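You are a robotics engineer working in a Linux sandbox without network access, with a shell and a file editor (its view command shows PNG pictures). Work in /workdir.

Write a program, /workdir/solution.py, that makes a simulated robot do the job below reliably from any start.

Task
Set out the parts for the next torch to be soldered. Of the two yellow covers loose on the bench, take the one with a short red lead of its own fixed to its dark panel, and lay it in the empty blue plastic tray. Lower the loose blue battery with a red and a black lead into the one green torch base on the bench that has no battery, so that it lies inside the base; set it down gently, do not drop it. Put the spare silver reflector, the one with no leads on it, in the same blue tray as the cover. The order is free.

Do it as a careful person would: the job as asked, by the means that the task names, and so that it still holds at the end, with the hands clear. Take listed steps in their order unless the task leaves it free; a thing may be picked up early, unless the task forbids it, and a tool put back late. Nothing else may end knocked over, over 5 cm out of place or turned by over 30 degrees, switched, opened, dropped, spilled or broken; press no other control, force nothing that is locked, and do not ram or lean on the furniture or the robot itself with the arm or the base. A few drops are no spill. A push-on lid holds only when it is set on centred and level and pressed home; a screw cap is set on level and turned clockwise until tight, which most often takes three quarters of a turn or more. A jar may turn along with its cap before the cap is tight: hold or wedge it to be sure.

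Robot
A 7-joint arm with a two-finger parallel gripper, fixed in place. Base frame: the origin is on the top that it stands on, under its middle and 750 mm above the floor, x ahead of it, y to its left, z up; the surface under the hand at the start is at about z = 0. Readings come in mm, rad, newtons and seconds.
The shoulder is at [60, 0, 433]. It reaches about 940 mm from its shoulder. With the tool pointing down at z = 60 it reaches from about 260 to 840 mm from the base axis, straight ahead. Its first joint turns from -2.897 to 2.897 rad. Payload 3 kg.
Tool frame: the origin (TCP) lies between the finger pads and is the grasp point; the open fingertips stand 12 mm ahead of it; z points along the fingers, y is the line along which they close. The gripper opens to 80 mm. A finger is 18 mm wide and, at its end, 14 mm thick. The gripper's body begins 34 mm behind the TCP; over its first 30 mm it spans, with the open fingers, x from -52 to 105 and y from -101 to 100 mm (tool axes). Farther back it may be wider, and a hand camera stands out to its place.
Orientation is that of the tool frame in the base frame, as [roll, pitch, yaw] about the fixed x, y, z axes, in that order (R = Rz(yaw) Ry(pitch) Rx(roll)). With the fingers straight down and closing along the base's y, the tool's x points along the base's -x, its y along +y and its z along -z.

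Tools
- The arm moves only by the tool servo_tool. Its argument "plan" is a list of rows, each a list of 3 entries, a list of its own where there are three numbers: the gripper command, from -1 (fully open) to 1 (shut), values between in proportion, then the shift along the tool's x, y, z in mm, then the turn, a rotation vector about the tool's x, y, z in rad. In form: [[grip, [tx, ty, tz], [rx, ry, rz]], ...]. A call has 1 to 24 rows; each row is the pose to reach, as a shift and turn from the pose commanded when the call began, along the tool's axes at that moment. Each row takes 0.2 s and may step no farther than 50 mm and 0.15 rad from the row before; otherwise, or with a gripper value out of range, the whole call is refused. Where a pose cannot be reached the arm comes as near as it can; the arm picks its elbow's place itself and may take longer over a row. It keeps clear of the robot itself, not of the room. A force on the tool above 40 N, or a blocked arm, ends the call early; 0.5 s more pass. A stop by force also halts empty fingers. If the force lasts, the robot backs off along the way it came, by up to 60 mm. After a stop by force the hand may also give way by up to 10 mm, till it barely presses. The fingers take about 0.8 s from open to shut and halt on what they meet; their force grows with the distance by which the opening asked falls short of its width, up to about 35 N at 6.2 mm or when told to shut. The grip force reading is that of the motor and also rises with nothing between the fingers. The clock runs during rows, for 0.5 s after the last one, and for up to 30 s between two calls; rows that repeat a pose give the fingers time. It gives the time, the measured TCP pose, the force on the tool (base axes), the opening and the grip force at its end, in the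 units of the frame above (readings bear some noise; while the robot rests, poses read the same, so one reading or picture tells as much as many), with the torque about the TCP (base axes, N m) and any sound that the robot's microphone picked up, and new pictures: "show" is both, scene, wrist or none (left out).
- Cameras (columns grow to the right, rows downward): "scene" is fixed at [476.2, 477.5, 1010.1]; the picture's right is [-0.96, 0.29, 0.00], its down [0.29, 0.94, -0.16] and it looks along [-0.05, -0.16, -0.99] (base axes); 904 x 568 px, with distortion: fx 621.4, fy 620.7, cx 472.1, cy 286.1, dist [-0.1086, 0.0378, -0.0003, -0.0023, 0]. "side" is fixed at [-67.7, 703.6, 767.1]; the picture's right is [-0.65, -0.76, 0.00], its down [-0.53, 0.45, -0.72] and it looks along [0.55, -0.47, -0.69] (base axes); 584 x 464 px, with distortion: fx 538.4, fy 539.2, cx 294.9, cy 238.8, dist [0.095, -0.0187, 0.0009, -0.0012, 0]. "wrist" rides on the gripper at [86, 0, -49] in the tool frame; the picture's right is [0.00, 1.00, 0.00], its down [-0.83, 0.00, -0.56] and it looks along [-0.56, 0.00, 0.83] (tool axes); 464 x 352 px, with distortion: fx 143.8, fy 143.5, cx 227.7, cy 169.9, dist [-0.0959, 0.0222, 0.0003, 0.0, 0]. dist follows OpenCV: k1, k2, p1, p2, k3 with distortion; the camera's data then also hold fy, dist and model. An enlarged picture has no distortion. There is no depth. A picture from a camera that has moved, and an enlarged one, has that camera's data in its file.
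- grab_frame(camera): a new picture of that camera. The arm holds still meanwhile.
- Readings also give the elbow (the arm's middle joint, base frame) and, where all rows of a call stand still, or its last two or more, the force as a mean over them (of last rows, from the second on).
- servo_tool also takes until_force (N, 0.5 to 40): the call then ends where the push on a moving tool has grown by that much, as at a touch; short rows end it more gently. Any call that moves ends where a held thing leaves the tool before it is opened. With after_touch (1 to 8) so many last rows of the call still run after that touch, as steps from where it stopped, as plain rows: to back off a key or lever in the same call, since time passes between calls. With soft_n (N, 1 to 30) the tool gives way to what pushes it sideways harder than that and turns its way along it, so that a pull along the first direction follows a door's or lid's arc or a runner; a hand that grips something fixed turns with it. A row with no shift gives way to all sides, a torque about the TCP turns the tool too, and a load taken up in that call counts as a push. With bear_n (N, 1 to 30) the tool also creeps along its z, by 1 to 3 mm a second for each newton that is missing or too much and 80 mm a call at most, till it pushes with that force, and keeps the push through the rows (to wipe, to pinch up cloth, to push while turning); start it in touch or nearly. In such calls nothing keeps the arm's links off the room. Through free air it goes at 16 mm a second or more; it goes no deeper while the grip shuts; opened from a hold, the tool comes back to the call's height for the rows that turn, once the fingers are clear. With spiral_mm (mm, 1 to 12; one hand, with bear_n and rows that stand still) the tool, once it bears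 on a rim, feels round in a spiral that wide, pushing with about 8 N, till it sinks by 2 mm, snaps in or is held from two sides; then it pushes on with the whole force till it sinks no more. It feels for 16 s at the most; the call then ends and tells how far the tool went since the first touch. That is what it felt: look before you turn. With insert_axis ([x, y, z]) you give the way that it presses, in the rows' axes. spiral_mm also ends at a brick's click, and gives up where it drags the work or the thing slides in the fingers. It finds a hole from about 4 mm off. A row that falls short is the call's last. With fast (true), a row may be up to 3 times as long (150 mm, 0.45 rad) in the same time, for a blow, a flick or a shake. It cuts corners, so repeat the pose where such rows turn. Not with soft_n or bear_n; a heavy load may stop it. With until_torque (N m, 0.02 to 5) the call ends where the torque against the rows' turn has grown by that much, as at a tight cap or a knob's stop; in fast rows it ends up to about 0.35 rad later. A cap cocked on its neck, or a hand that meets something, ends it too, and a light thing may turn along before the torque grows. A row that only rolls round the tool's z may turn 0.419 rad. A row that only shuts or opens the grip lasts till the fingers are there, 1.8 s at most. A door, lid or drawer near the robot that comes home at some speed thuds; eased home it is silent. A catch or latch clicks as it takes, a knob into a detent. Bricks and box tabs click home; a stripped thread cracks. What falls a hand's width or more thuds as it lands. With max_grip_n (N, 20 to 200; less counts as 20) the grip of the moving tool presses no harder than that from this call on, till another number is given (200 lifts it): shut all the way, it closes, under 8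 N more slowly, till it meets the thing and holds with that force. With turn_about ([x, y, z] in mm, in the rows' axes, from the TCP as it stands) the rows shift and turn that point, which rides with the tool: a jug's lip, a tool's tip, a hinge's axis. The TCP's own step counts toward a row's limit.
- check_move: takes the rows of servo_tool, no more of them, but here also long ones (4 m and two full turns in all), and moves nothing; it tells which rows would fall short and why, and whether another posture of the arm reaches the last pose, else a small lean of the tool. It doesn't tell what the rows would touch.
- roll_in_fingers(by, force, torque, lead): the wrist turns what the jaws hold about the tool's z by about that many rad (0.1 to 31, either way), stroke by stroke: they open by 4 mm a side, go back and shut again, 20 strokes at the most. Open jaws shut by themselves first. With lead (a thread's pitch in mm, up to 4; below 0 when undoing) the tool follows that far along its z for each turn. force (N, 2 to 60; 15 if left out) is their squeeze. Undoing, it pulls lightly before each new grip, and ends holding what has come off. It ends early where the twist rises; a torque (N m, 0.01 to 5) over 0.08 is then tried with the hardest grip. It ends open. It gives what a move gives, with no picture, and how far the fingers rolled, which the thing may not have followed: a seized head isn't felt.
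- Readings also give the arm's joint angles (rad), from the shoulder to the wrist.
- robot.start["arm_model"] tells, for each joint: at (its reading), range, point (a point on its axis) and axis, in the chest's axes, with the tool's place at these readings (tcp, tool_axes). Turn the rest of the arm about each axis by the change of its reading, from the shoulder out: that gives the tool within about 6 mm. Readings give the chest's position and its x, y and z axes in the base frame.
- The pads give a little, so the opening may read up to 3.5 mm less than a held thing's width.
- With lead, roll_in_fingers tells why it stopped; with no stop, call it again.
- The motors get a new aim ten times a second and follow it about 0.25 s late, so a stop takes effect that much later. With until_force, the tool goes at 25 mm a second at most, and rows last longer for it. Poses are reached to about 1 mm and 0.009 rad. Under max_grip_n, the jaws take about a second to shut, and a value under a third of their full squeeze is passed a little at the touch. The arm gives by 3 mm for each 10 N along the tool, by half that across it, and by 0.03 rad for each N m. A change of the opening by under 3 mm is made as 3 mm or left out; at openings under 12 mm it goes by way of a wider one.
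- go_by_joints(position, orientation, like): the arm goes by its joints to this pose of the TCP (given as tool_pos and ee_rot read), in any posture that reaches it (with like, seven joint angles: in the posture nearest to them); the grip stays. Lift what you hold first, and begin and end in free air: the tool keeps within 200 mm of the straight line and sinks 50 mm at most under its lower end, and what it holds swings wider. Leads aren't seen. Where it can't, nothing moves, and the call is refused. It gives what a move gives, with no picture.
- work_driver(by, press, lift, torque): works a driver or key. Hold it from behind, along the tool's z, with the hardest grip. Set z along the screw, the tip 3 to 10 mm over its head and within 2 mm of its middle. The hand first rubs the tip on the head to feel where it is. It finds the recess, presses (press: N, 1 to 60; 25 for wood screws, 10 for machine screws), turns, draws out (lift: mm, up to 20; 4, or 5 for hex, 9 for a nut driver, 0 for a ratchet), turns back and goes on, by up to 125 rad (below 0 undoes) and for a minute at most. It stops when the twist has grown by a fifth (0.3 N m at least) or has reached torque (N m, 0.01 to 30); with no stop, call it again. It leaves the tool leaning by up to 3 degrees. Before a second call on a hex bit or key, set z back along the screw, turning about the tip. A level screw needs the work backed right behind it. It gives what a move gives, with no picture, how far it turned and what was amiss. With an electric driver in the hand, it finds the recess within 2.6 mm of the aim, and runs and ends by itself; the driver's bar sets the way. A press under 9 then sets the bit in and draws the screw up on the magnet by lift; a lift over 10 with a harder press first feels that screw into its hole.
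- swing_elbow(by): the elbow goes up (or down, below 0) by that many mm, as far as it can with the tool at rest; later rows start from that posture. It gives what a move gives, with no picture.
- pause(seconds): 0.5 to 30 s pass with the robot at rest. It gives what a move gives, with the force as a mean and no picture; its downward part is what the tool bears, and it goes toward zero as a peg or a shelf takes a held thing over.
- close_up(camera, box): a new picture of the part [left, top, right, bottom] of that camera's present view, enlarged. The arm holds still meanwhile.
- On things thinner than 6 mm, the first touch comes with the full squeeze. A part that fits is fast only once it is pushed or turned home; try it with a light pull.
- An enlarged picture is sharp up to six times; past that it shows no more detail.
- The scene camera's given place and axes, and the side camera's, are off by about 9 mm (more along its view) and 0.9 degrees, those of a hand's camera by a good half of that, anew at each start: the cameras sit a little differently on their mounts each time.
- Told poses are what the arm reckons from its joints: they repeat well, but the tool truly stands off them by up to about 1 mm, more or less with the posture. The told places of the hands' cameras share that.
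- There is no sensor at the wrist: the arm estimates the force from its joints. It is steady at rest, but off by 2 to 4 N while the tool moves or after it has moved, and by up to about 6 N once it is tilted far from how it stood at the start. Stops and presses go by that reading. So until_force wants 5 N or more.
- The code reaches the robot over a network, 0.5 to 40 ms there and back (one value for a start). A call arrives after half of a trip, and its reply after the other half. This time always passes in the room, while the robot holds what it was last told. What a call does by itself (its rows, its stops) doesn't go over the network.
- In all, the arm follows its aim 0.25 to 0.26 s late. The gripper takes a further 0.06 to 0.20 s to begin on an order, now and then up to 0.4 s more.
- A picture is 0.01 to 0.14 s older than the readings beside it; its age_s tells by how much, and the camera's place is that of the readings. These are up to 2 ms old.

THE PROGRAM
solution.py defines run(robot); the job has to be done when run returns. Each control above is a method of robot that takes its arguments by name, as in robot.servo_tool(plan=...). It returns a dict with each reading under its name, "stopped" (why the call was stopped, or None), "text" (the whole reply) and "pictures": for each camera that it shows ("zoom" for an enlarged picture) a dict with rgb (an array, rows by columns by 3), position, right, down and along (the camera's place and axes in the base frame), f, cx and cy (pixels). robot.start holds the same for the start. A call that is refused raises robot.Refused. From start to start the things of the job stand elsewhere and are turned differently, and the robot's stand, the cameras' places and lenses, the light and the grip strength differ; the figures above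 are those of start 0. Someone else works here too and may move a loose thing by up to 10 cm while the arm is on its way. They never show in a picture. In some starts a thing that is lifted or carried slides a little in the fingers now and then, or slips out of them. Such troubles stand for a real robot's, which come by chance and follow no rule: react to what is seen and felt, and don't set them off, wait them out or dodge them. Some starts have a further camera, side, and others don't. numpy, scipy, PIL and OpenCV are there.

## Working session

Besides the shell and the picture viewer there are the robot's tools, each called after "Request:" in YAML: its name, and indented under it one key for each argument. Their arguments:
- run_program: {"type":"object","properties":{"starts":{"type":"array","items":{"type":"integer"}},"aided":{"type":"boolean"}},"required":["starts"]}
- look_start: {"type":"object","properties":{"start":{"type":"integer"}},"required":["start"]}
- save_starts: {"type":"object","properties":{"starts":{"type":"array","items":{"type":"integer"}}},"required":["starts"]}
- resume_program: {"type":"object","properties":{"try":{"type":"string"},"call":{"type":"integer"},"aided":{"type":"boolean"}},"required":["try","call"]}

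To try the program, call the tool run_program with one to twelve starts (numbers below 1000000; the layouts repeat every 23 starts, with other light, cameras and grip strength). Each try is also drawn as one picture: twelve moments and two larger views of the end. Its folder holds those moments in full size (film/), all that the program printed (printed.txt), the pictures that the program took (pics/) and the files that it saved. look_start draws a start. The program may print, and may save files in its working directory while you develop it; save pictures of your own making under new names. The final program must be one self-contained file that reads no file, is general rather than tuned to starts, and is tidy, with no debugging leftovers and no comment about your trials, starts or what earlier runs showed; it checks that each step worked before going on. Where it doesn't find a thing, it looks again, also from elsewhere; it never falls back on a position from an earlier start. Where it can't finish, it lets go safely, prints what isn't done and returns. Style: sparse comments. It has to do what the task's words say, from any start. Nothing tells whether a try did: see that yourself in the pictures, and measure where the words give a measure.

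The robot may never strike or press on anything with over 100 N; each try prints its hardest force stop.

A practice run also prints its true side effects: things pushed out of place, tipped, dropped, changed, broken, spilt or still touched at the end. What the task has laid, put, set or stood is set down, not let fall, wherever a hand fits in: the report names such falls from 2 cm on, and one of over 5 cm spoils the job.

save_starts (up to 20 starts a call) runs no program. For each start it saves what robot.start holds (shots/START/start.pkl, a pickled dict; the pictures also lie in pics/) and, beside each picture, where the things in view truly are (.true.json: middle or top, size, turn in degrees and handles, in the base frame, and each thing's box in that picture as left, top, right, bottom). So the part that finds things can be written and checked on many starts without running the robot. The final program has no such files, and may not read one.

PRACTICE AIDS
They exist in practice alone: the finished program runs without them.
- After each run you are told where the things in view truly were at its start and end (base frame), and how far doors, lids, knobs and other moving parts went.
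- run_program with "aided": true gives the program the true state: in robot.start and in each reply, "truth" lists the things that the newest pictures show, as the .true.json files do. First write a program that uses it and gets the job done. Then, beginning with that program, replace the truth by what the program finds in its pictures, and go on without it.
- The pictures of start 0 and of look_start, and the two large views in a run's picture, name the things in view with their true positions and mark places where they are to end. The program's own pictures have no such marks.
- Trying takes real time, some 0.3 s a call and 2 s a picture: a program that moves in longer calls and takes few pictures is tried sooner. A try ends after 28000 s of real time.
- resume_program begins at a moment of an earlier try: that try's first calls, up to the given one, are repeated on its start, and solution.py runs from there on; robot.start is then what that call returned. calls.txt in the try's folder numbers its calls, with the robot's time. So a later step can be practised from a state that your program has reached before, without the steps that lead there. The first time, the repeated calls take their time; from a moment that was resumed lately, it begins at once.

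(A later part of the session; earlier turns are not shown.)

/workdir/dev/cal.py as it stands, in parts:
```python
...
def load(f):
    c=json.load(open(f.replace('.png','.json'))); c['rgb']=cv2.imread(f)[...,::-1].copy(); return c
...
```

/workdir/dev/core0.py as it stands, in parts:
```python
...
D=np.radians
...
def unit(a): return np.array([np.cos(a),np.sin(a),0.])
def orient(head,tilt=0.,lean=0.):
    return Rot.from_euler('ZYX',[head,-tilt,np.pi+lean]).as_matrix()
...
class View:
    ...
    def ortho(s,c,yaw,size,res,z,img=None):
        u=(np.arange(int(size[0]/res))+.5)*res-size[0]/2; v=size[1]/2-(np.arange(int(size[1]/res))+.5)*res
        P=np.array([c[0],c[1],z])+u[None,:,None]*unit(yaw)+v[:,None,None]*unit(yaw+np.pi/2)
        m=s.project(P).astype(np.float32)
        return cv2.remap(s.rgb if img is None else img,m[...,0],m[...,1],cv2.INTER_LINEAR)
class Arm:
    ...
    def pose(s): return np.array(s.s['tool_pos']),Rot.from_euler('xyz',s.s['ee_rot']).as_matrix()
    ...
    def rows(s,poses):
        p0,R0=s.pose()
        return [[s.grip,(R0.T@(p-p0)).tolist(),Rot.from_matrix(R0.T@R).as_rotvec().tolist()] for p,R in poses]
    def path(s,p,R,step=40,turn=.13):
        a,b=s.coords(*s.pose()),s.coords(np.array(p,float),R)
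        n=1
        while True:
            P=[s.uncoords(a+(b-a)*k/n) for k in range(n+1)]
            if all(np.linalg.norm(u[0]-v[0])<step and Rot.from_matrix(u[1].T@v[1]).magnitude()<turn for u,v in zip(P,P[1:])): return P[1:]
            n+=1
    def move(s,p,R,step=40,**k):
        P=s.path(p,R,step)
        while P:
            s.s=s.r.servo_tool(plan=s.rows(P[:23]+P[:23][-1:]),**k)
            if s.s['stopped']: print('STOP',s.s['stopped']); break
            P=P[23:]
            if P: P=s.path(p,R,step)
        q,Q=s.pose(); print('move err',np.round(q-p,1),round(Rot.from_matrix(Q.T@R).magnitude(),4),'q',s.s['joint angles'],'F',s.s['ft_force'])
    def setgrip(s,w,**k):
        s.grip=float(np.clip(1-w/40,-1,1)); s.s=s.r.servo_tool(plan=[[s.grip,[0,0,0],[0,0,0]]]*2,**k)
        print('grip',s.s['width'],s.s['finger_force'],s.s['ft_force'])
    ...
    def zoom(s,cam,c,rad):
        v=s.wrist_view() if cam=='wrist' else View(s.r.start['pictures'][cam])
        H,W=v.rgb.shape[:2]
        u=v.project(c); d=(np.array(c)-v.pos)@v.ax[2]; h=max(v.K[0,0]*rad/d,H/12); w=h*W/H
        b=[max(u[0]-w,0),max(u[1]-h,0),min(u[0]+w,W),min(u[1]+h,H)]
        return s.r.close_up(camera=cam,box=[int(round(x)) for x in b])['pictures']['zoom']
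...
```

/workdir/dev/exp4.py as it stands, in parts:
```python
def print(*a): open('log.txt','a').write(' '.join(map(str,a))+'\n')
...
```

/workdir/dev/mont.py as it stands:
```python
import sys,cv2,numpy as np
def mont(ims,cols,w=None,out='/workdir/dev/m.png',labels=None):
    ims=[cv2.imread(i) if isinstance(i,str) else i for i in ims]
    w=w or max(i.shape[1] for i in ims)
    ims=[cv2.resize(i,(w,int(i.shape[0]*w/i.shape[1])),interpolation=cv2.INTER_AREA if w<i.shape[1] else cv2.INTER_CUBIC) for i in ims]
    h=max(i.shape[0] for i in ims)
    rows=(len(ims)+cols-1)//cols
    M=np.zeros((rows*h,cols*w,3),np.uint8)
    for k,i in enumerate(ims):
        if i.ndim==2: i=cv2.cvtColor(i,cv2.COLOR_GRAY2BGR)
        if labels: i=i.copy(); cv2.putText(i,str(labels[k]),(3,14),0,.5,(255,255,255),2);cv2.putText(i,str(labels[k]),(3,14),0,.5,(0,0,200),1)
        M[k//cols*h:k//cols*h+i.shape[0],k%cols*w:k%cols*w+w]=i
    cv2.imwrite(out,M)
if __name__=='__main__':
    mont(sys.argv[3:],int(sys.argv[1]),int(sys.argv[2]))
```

View /workdir/dev/m.png

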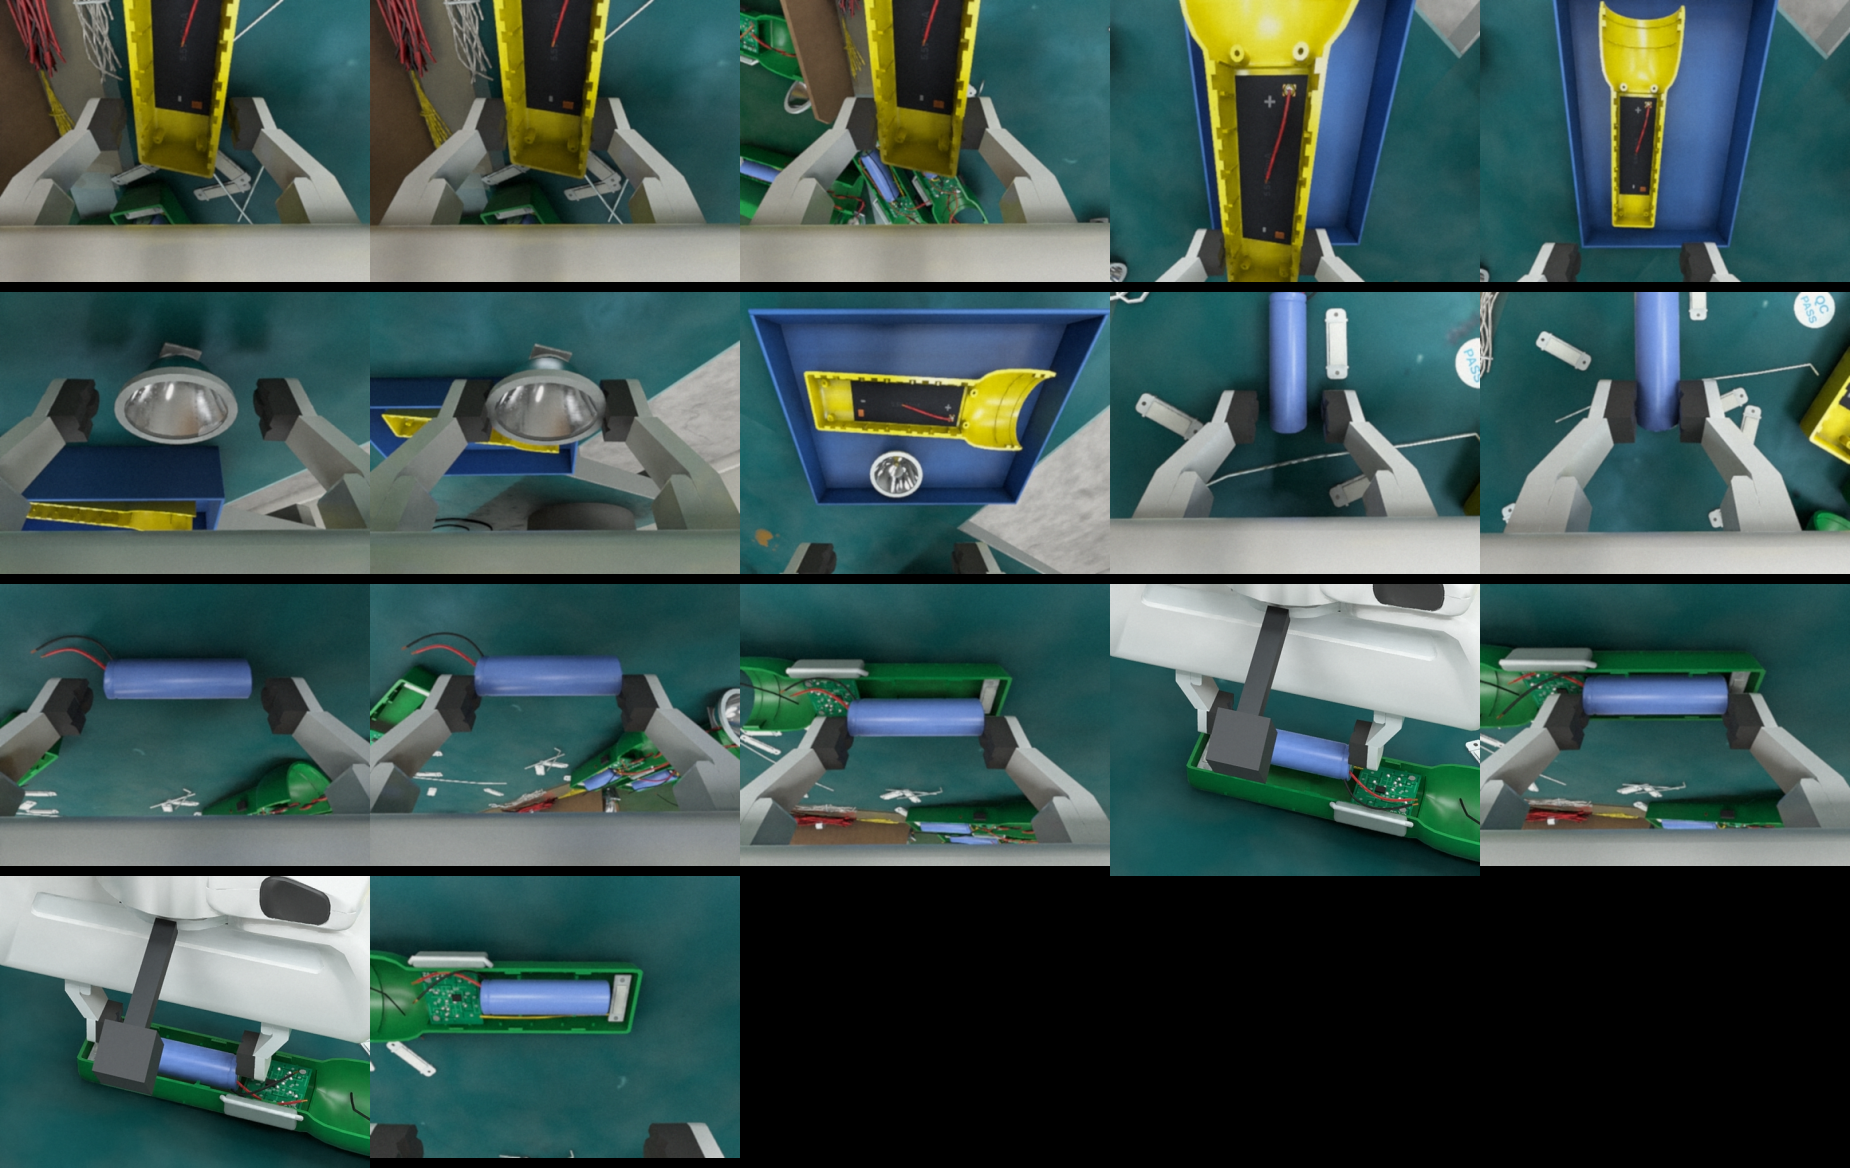

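```bash
cd /workdir/dev; cat > t6.py <<'E'
from cal import *
import glob
R='/workdir/runs/004_start1/pics/'; fix=np.load('fix1.npy')
c=np.array([722,285,0]); yaw=D(-17)
ims=[]
for i in (2,4,7,9,12):
    v=View(load(R+'%03d_zoom.png'%i),fix)
    print(i,np.round(Rot.from_euler('z',-yaw).apply(v.pos-c),1))
    o=v.ortho(c-30*unit(yaw),yaw,(120,70),.2,20)[...,::-1].copy()
    for x in range(-80,31,10): cv2.line(o,(450+x*5,0),(450+x*5,8 if x else 20),(0,0,255),1)
    for y in range(-30,31,10): cv2.line(o,(0,175+y*5),(8 if y else 20,175+y*5),(0,0,255),1)
    ims.append(o)
f=sorted(glob.glob('/workdir/runs/006_start17/pics/*zoom.png'))[-1]
v=View(load(f)); c=np.array([602,326,0]); yaw=D(-1); print(np.round(Rot.from_euler('z',-yaw).apply(v.pos-c),1))
ims.append(v.ortho(c-30*unit(yaw),yaw,(120,70),.2,20)[...,::-1].copy())
mont(ims,3)
E
python3 t6.py; tail -25 ../runs/006_start17/calls.txt | tr '\n' ';'
```

```text
2 [-247.1  -63.6  208.7]
4 [-236.3   83.9  238.5]
7 [-113.9   14.5  244.5]
9 [-166.3   50.5  251.1]
12 [-81.1 162.8 209.8]
[-39.3 -89.7 167.6]
51 64.2 s servo_tool;52 64.2 s grab_frame;53 65.7 s servo_tool;54 69.2 s servo_tool;55 70.3 s servo_tool;56 71.2 s servo_tool;57 71.2 s close_up;58 72.7 s servo_tool;59 73.7 s servo_tool;60 73.7 s close_up;61 73.7 s grab_frame;62 75.6 s servo_tool;63 76.5 s servo_tool;64 77.4 s servo_tool;65 77.4 s close_up;66 77.4 s close_up;67 81.3 s servo_tool;68 81.3 s close_up;69 81.3 s close_up;70 81.3 s grab_frame;71 82.5 s servo_tool;72 82.5 s grab_frame;73 83.8 s servo_tool;74 83.8 s close_up;75 83.8 s grab_frame;
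```

View /workdir/dev/m.png

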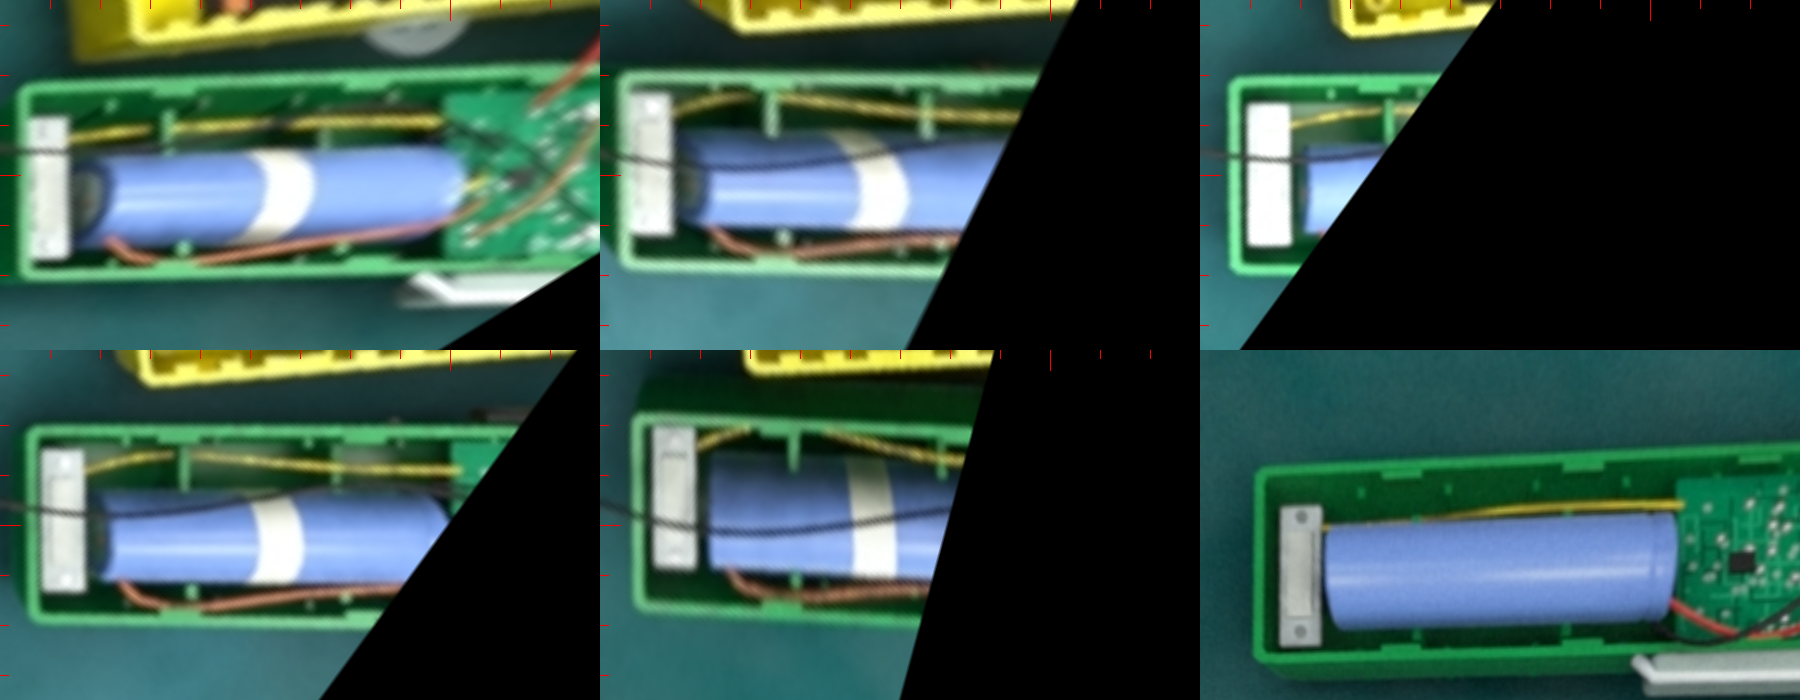

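```bash
cd /workdir; cat > dev/exp5.py <<'E'
def print(*a): open('log.txt','a').write(' '.join(map(str,a))+'\n')
def run(robot):
    robot.start.setdefault('pictures',{}); robot.start['pictures'].setdefault('wrist',None)
    A=Arm(robot); T={}; A.grip=1.
    def truth(cam='wrist'):
        r=robot.grab_frame(camera=cam)
        for t in r['truth']:
            if 'yaw' in t: T[t['name']]=t
        return [(T[n]['centre'],T[n]['yaw'],T[n]['tilt']) for n in ('wired battery','empty torch base')]
    def down(p,R,step=1.,f=5):
        P=A.path(p,R,step)[:24]
        A.s=robot.servo_tool(plan=A.rows(P),until_force=f)
        print('   down',bool(A.s['stopped']),np.round(A.pose()[0]-p,1),A.s['ft_force'],A.s['ft_torque'],A.s['width'],truth())
    Z=np.array([0,0,1.]); b=np.array([602,327,0]); by=D(-1)
    for dx,dy in ((0,-4),(0,-2),(0,-6),(0,0),(0,-8),(-2,-3),(2,-3),(0,3)):
        R=orient(by-np.pi/2,0,D(4)); q=b+(dx-34.3)*unit(by)+dy*unit(by+np.pi/2)+Z*13.7; p=q-16*R[:,2]
        print('try',dx,dy); A.move(p+Z*17,R); A.move(p+Z*17,R); down(p,R)
E
cat dev/core0.py dev/exp5.py > solution.py
```

```text
(no output)
```

Request:
resume_program:
  try: "runs/006_start17"
  call: 64
  aided: true

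```text
start 17: the program ran to its end; ended at 114 s after 32 calls; force stops 0; side effects: wired cell is still touched; picture: runs/007_start17/film.png
truly, at the start (base frame, mm): cover with a red lead middle [704.0, 537.0, 10.0], turned -5.0 degrees; finished goods tray middle [249.0, 328.0, 15.0], turned -146.0 degrees; wired battery middle [781.0, 480.0, 9.0], turned 19.0 degrees; empty torch base middle [602.0, 327.0, 11.0], turned -1.0 degrees; spare reflector middle [419.0, 355.0, 14.0], turned 105.0 degrees; conveyor switch middle [56.0, 572.0, 69.0], turned to -24.0 degrees (shut -24.0, open 24.0); reflector middle [373.0, 530.0, 17.0], turned to -0.0 degrees (shut 0.0, open 360.0); reflector middle [337.0, 578.0, 17.0], turned to -0.1 degrees (shut 0.0, open 360.0); reflector middle [305.0, 681.0, 15.0], turned to 0.0 degrees (shut 0.0, open 360.0); reflector middle [399.0, 657.0, 15.0], turned to -0.0 degrees (shut 0.0, open 360.0); grey soldering station plug middle [-70.0, 483.0, 14.0], turned 0.0 degrees; green torch base middle [463.0, 590.0, 11.0], turned -160.0 degrees; green torch base middle [507.0, 541.0, 11.0], turned -156.0 degrees
truly, at the end (base frame, mm): cover with a red lead middle [264.0, 338.0, 12.0], turned -58.0 degrees; finished goods tray middle [249.0, 328.0, 15.0], turned -146.0 degrees; wired battery middle [568.0, 330.0, 25.0], turned -1.0 degrees; empty torch base middle [606.0, 331.0, 11.0], turned -2.0 degrees; spare reflector middle [208.0, 324.0, 17.0], turned 106.0 degrees; black lead middle [603.0, 317.0, 27.0], turned to 50.1 degrees (shut 0.0, open 360.0); black lead middle [612.0, 314.0, 35.0], turned to -2.0 degrees (shut 0.0, open 360.0); black lead middle [623.0, 319.0, 42.0], turned to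 -1.0 degrees (shut 0.0, open 360.0); red lead middle [629.0, 322.0, 28.0], turned to -1.2 degrees (shut 0.0, open 360.0); black lead middle [659.0, 350.0, 9.0], turned to 2.5 degrees (shut 0.0, open 360.0); black lead middle [679.0, 321.0, 16.0], turned to -0.5 degrees (shut 0.0, open 360.0); reflector lug middle [681.0, 352.0, 25.0], slid to -0.0 (shut 0.0, open 2.0); led strip middle [666.0, 386.0, 1.0], turned -50.0 degrees; black lead middle [720.0, 308.0, 19.0], turned to 20.7 degrees (shut 0.0, open 360.0); led strip middle [717.0, 396.0, 1.0], turned 5.0 degrees; led strip middle [729.0, 420.0, 1.0], turned -47.0 degrees
truly, parts that move: conveyor switch turns from -24 (shut) to 24 (open) degrees: -24 at the start, -24 to -24 on the way, -24 at the end; reflector turns from 0 (shut) to 360 (open) degrees: -0 at the start, -0 to -0 on the way, -0 at the end; reflector turns from 0 (shut) to 360 (open) degrees: -0.1 at the start, -0.1 to -0.1 on the way, -0.1 at the end; reflector turns from 0 (shut) to 360 (open) degrees: 0 at the start, 0 to 0 on the way, 0 at the end; reflector turns from 0 (shut) to 360 (open) degrees: -0 at the start, -0 to -0 on the way, -0 at the end; reflector turns from 0 (shut) to 360 (open) degrees: -0 at the start, -0 to -0 on the way, -0 at the end; grey station feed button slides from 0 (shut) to 3 (open) mm: -0 at the start, -0 to -0 on the way, -0 at the end; grey station temperature dial turns from 0 (shut) to 270 (open) degrees: 162 at the start, 162 to 162 on the way, 162 at the end
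```

```bash
cd /workdir; ls runs; grep -v "^move" $(ls -d runs/* | tail -1)/log.txt
```

```text
003_start0
004_start1
005_start3
005_start7
006_start17
007_start17
try 0 -4
   down True [0.3 0.6 7.6] [0.2, -1.7, 1.4] [0.3, -0.09, 0.12] 63.7 [([568.0, 323.0, 21.0], -1.0, 12), ([602.0, 327.0, 11.0], -1.0, 4)]
try 0 -2
   down True [0.3 1.  7. ] [1.1, -0.3, 0.2] [0.06, 0.03, 0.03] 63.7 [([568.0, 326.0, 20.0], -1.0, 12), ([603.0, 329.0, 11.0], -1.0, 4)]
try 0 -6
   down True [0.4 0.5 7.2] [1.1, 1.3, 0.1] [-0.09, 0.13, 0.12] 63.7 [([568.0, 321.0, 21.0], -1.0, 12), ([603.0, 325.0, 11.0], -1.0, 4)]
try 0 0
   down True [0.2 0.5 8.8] [0.7, -0.6, 0.6] [0.09, 0.06, 0.08] 63.7 [([568.0, 327.0, 22.0], -1.0, 12), ([606.0, 332.0, 11.0], 0.0, 4)]
try 0 -8
   down True [ 0.1 -0.1 13.3] [0.1, 1.0, 1.0] [0.01, -0.03, 0.12] 63.7 [([568.0, 319.0, 27.0], -1.0, 12), ([606.0, 331.0, 11.0], 0.0, 4)]
try -2 -3
   down True [ 0.3  0.1 11.4] [0.1, -0.2, 0.2] [0.11, -0.01, 0.02] 63.7 [([566.0, 324.0, 25.0], -1.0, 12), ([606.0, 331.0, 11.0], 0.0, 4)]
try 2 -3
   down True [-0.   1.   8.7] [0.6, 0.1, -0.2] [0.06, 0.09, 0.09] 63.7 [([569.0, 325.0, 22.0], -1.0, 12), ([606.0, 329.0, 11.0], 0.0, 4)]
try 0 3
   down True [ 0.4 -0.2 11.5] [0.6, 0.3, -1.3] [0.1, 0.01, 0.04] 63.7 [([568.0, 330.0, 25.0], -1.0, 12), ([606.0, 331.0, 11.0], -2.0, 4)]
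```

```bash
cd /workdir; python3 - <<'E'
s=open('dev/exp5.py').read()
s=s[:s.index("    for dx,dy in")]+'''    R=orient(by-np.pi/2,0,D(4)); q=b+(-34.3)*unit(by)-3.5*unit(by+np.pi/2)+Z*13.7; p=q-16*R[:,2]
    A.move(p+Z*17,R); A.move(p+Z*17,R); A.move(p+Z*10,R)
    for k in range(12):
        A.s=robot.servo_tool(plan=[[1,[0,0,1.2],[0,0,0]]]*3)
        print(k,np.round(A.pose()[0]-p,1),A.s['ft_force'],A.s['ft_torque'],A.s['width'],A.s['stopped'],truth() if k%2 else '')
        if A.s['ft_force'][2]>24: break
    A.setgrip(69); print(truth()); A.move(p+Z*60,R); print(truth())
    robot.close_up(camera='wrist',box=[150,80,310,200])
'''
open('dev/exp5.py','w').write(s)
E
cat dev/core0.py dev/exp5.py > solution.py
```

```text
(no output)
```

Request:
resume_program:
  try: "runs/006_start17"
  call: 64
  aided: true

```text
start 17: the program ran to its end; ended at 96 s after 26 calls; force stops 0; side effects: none; picture: runs/008_start17/film.png
truly, at the start (base frame, mm): cover with a red lead middle [704.0, 537.0, 10.0], turned -5.0 degrees; finished goods tray middle [249.0, 328.0, 15.0], turned -146.0 degrees; wired battery middle [781.0, 480.0, 9.0], turned 19.0 degrees; empty torch base middle [602.0, 327.0, 11.0], turned -1.0 degrees; spare reflector middle [419.0, 355.0, 14.0], turned 105.0 degrees; conveyor switch middle [56.0, 572.0, 69.0], turned to -24.0 degrees (shut -24.0, open 24.0); reflector middle [373.0, 530.0, 17.0], turned to -0.0 degrees (shut 0.0, open 360.0); reflector middle [337.0, 578.0, 17.0], turned to -0.1 degrees (shut 0.0, open 360.0); reflector middle [305.0, 681.0, 15.0], turned to 0.0 degrees (shut 0.0, open 360.0); reflector middle [399.0, 657.0, 15.0], turned to -0.0 degrees (shut 0.0, open 360.0); grey soldering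 station plug middle [-70.0, 483.0, 14.0], turned 0.0 degrees; green torch base middle [463.0, 590.0, 11.0], turned -160.0 degrees; green torch base middle [507.0, 541.0, 11.0], turned -156.0 degrees
truly, at the end (base frame, mm): cover with a red lead middle [264.0, 338.0, 12.0], turned -58.0 degrees; finished goods tray middle [249.0, 328.0, 15.0], turned -146.0 degrees; wired battery middle [565.0, 323.0, 14.0], turned -1.0 degrees; empty torch base middle [599.0, 326.0, 11.0], turned -1.0 degrees; spare reflector middle [208.0, 324.0, 17.0], turned 106.0 degrees; black lead middle [607.0, 309.0, 28.0], turned to -18.1 degrees (shut 0.0, open 360.0); battery clip middle [564.0, 334.0, 14.0], slid to 0.8 (shut 0.0, open 2.0); red lead middle [600.0, 313.0, 21.0], turned to 53.0 degrees (shut 0.0, open 360.0); red lead middle [609.0, 308.0, 27.0], turned to 0.6 degrees (shut 0.0, open 360.0); black lead middle [619.0, 313.0, 34.0], turned to -1.2 degrees (shut 0.0, open 360.0); red lead middle [619.0, 309.0, 35.0], turned to -0.6 degrees (shut 0.0, open 360.0); black lead middle [599.0, 311.0, 19.0], turned to 69.0 degrees (shut 0.0, open 360.0); black lead middle [653.0, 345.0, 10.0], turned to -5.6 degrees (shut 0.0, open 360.0); black lead middle [673.0, 322.0, 20.0], turned to -6.7 degrees (shut 0.0, open 360.0); reflector lug middle [675.0, 349.0, 25.0], slid to -0.0 (shut 0.0, open 2.0); led strip middle [666.0, 386.0, 1.0], turned -50.0 degrees
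truly, parts that move: conveyor switch turns from -24 (shut) to 24 (open) degrees: -24 at the start, -24 to -24 on the way, -24 at the end; reflector turns from 0 (shut) to 360 (open) degrees: -0 at the start, -0 to -0 on the way, -0 at the end; reflector turns from 0 (shut) to 360 (open) degrees: -0.1 at the start, -0.1 to -0.1 on the way, -0.1 at the end; reflector turns from 0 (shut) to 360 (open) degrees: 0 at the start, 0 to 0 on the way, 0 at the end; reflector turns from 0 (shut) to 360 (open) degrees: -0 at the start, -0 to -0 on the way, -0 at the end; black lead turns from 0 (shut) to 360 (open) degrees: 0.2 at the start, 0.2 to 0.2 on the way, 0.2 at the end; black lead turns from 0 (shut) to 360 (open) degrees: -0.8 at the start, -0.8 to -0.8 on the way, -0.8 at the end; black lead turns from 0 (shut) to 360 (open) degrees: -0.4 at the start, -0.4 to -0.4 on the way, -0.4 at the end
```

```bash
cd /workdir; grep -v "^move" $(ls -d runs/* | tail -1)/log.txt
```

```text
0 [0.1 0.1 8.5] [2.1, -0.4, -1.2] [0.09, 0.15, 0.03] 63.7 None 
1 [0.2 0.2 7.9] [1.5, -0.2, 1.1] [0.11, 0.05, 0.05] 63.7 None [([568.0, 323.0, 21.0], -1.0, 12), ([602.0, 327.0, 11.0], -1.0, 4)]
2 [0.3 0.3 7.7] [1.1, -0.4, 2.3] [0.14, 0.08, 0.06] 63.7 None 
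3 [0.2 0.5 7.2] [0.5, -0.3, 3.4] [0.11, 0.02, 0.06] 63.7 None [([568.0, 324.0, 21.0], -1.0, 12), ([602.0, 327.0, 11.0], -1.0, 4)]
4 [-0.1  0.5  4.1] [0.1, 0.6, -0.8] [0.04, -0.01, 0.04] 63.7 None 
5 [0.1 0.5 3.7] [1.2, 0.4, 0.8] [0.02, 0.03, 0.0] 63.7 None [([568.0, 324.0, 17.0], -1.0, 12), ([602.0, 327.0, 11.0], -1.0, 4)]
6 [-0.   0.3  0.9] [-0.1, 0.1, -1.4] [0.08, -0.07, 0.01] 63.7 None 
7 [0.1 0.5 0.7] [-0.4, 0.1, 1.0] [0.09, -0.09, 0.01] 63.7 None [([568.0, 324.0, 14.0], -1.0, 12), ([603.0, 327.0, 11.0], -1.0, 4)]
8 [0.1 0.5 0.7] [-0.8, -0.3, 2.1] [0.08, -0.08, 0.04] 63.7 None 
9 [0.2 0.6 0.6] [-2.8, -1.5, 6.8] [0.03, -0.01, 0.02] 63.7 None [([568.0, 324.0, 14.0], -1.0, 12), ([603.0, 327.0, 11.0], -1.0, 4)]
10 [0.2 0.6 0.6] [-3.6, -2.1, 9.1] [0.0, 0.04, 0.01] 63.7 None 
11 [0.2 0.6 0.6] [-4.6, -2.8, 11.5] [0.02, 0.05, 0.03] 63.7 None [([568.0, 324.0, 14.0], -1.0, 12), ([603.0, 327.0, 11.0], -1.0, 4)]
grip 68.6 0.1 [1.3, 0.5, -0.3]
[([566.0, 323.0, 14.0], -1.0, 10), ([600.0, 326.0, 11.0], -1.0, 4)]
[([565.0, 323.0, 14.0], -1.0, 10), ([599.0, 326.0, 11.0], -1.0, 4)]
```

```bash
cd /workdir/dev
cat > t7.py <<'E'
from cal import *
def chroma(rgb):
    f=np.log(cv2.GaussianBlur(rgb.astype(np.float32),(0,0),.7)+10); return f[...,0]-f[...,1],f[...,2]-f[...,1],f[...,1]
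np.set_printoptions(precision=2,suppress=True,linewidth=200)
rows={}
for s in range(40):
    d=pickle.load(open(f'/workdir/shots/{s}/start.pkl','rb'))
    for cam in ('scene','wrist'):
        v=View(d['pictures'][cam]); T={t['name']:t for t in json.load(open(f'/workdir/shots/{s}/pics/000_scene.true.json'))['things']}
        u,w,g=chroma(v.rgb)
        m=(u<-.4)&(np.abs(w)<.25); mat=np.array([np.median(a[m]) for a in (u,w,g)])
        rows.setdefault(cam+' mat',[]).append(mat); rows.setdefault(cam+' mat v5/95,u5/95',[]).append(np.r_[np.percentile(w[m],[5,95])-mat[1],np.percentile(u[m],[5,95])-mat[0]])
        if cam=='wrist': continue
        for n,sz,key,pc in (('wired battery',60,w+.3*g,90),('cover with a red lead',100,-w,85),('empty torch base',100,-w,85),('finished goods tray',80,w,10)):
            c=T[n]['centre']; o=[v.ortho(c,0,(sz,sz),1,12,a) for a in (u,w,g,key)]
            k=o[3]>np.percentile(o[3],pc); rows.setdefault(n,[]).append(np.array([np.median(a[k]) for a in o[:3]])-mat)
for k,r in rows.items(): print(k,*np.percentile(r,[0,10,50,90,100],axis=0))
E
python3 t7.py
```

```text
scene mat [-0.8  -0.17  4.38] [-0.78 -0.    4.53] [-0.7   0.03  4.7 ] [-0.66  0.05  4.83] [-0.63  0.12  4.9 ]
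scene mat v5/95,u5/95 [-0.3   0.04 -0.38  0.12] [-0.3   0.04 -0.3   0.14] [-0.27  0.05 -0.21  0.17] [-0.13  0.06 -0.17  0.21] [-0.05  0.29 -0.16  0.22]
wired battery [0.45 0.24 0.35] [0.47 0.25 0.41] [0.48 0.29 0.48] [0.51 0.33 0.61] [0.53 0.5  0.77]
cover with a red lead [ 0.72 -2.63  0.33] [ 0.73 -2.08  0.51] [ 0.76 -1.41  0.6 ] [ 0.79 -1.15  0.71] [ 0.81 -1.03  0.88]
empty torch base [-0.69 -0.68  0.02] [-0.59 -0.65  0.12] [-0.29 -0.56  0.24] [-0.01 -0.44  0.39] [ 0.1  -0.25  0.51]
finished goods tray [ 0.26 -0.    0.18] [0.33 0.3  0.28] [0.36 0.34 0.32] [0.39 0.4  0.41] [0.67 0.59 0.53]
wrist mat [-0.81 -0.02  4.42] [-0.79  0.    4.55] [-0.74  0.02  4.65] [-0.69  0.05  4.78] [-0.67  0.07  4.9 ]
wrist mat v5/95,u5/95 [-0.3   0.02 -0.4   0.16] [-0.29  0.03 -0.29  0.17] [-0.25  0.04 -0.25  0.22] [-0.08  0.06 -0.21  0.27] [-0.05  0.08 -0.18  0.28]
```

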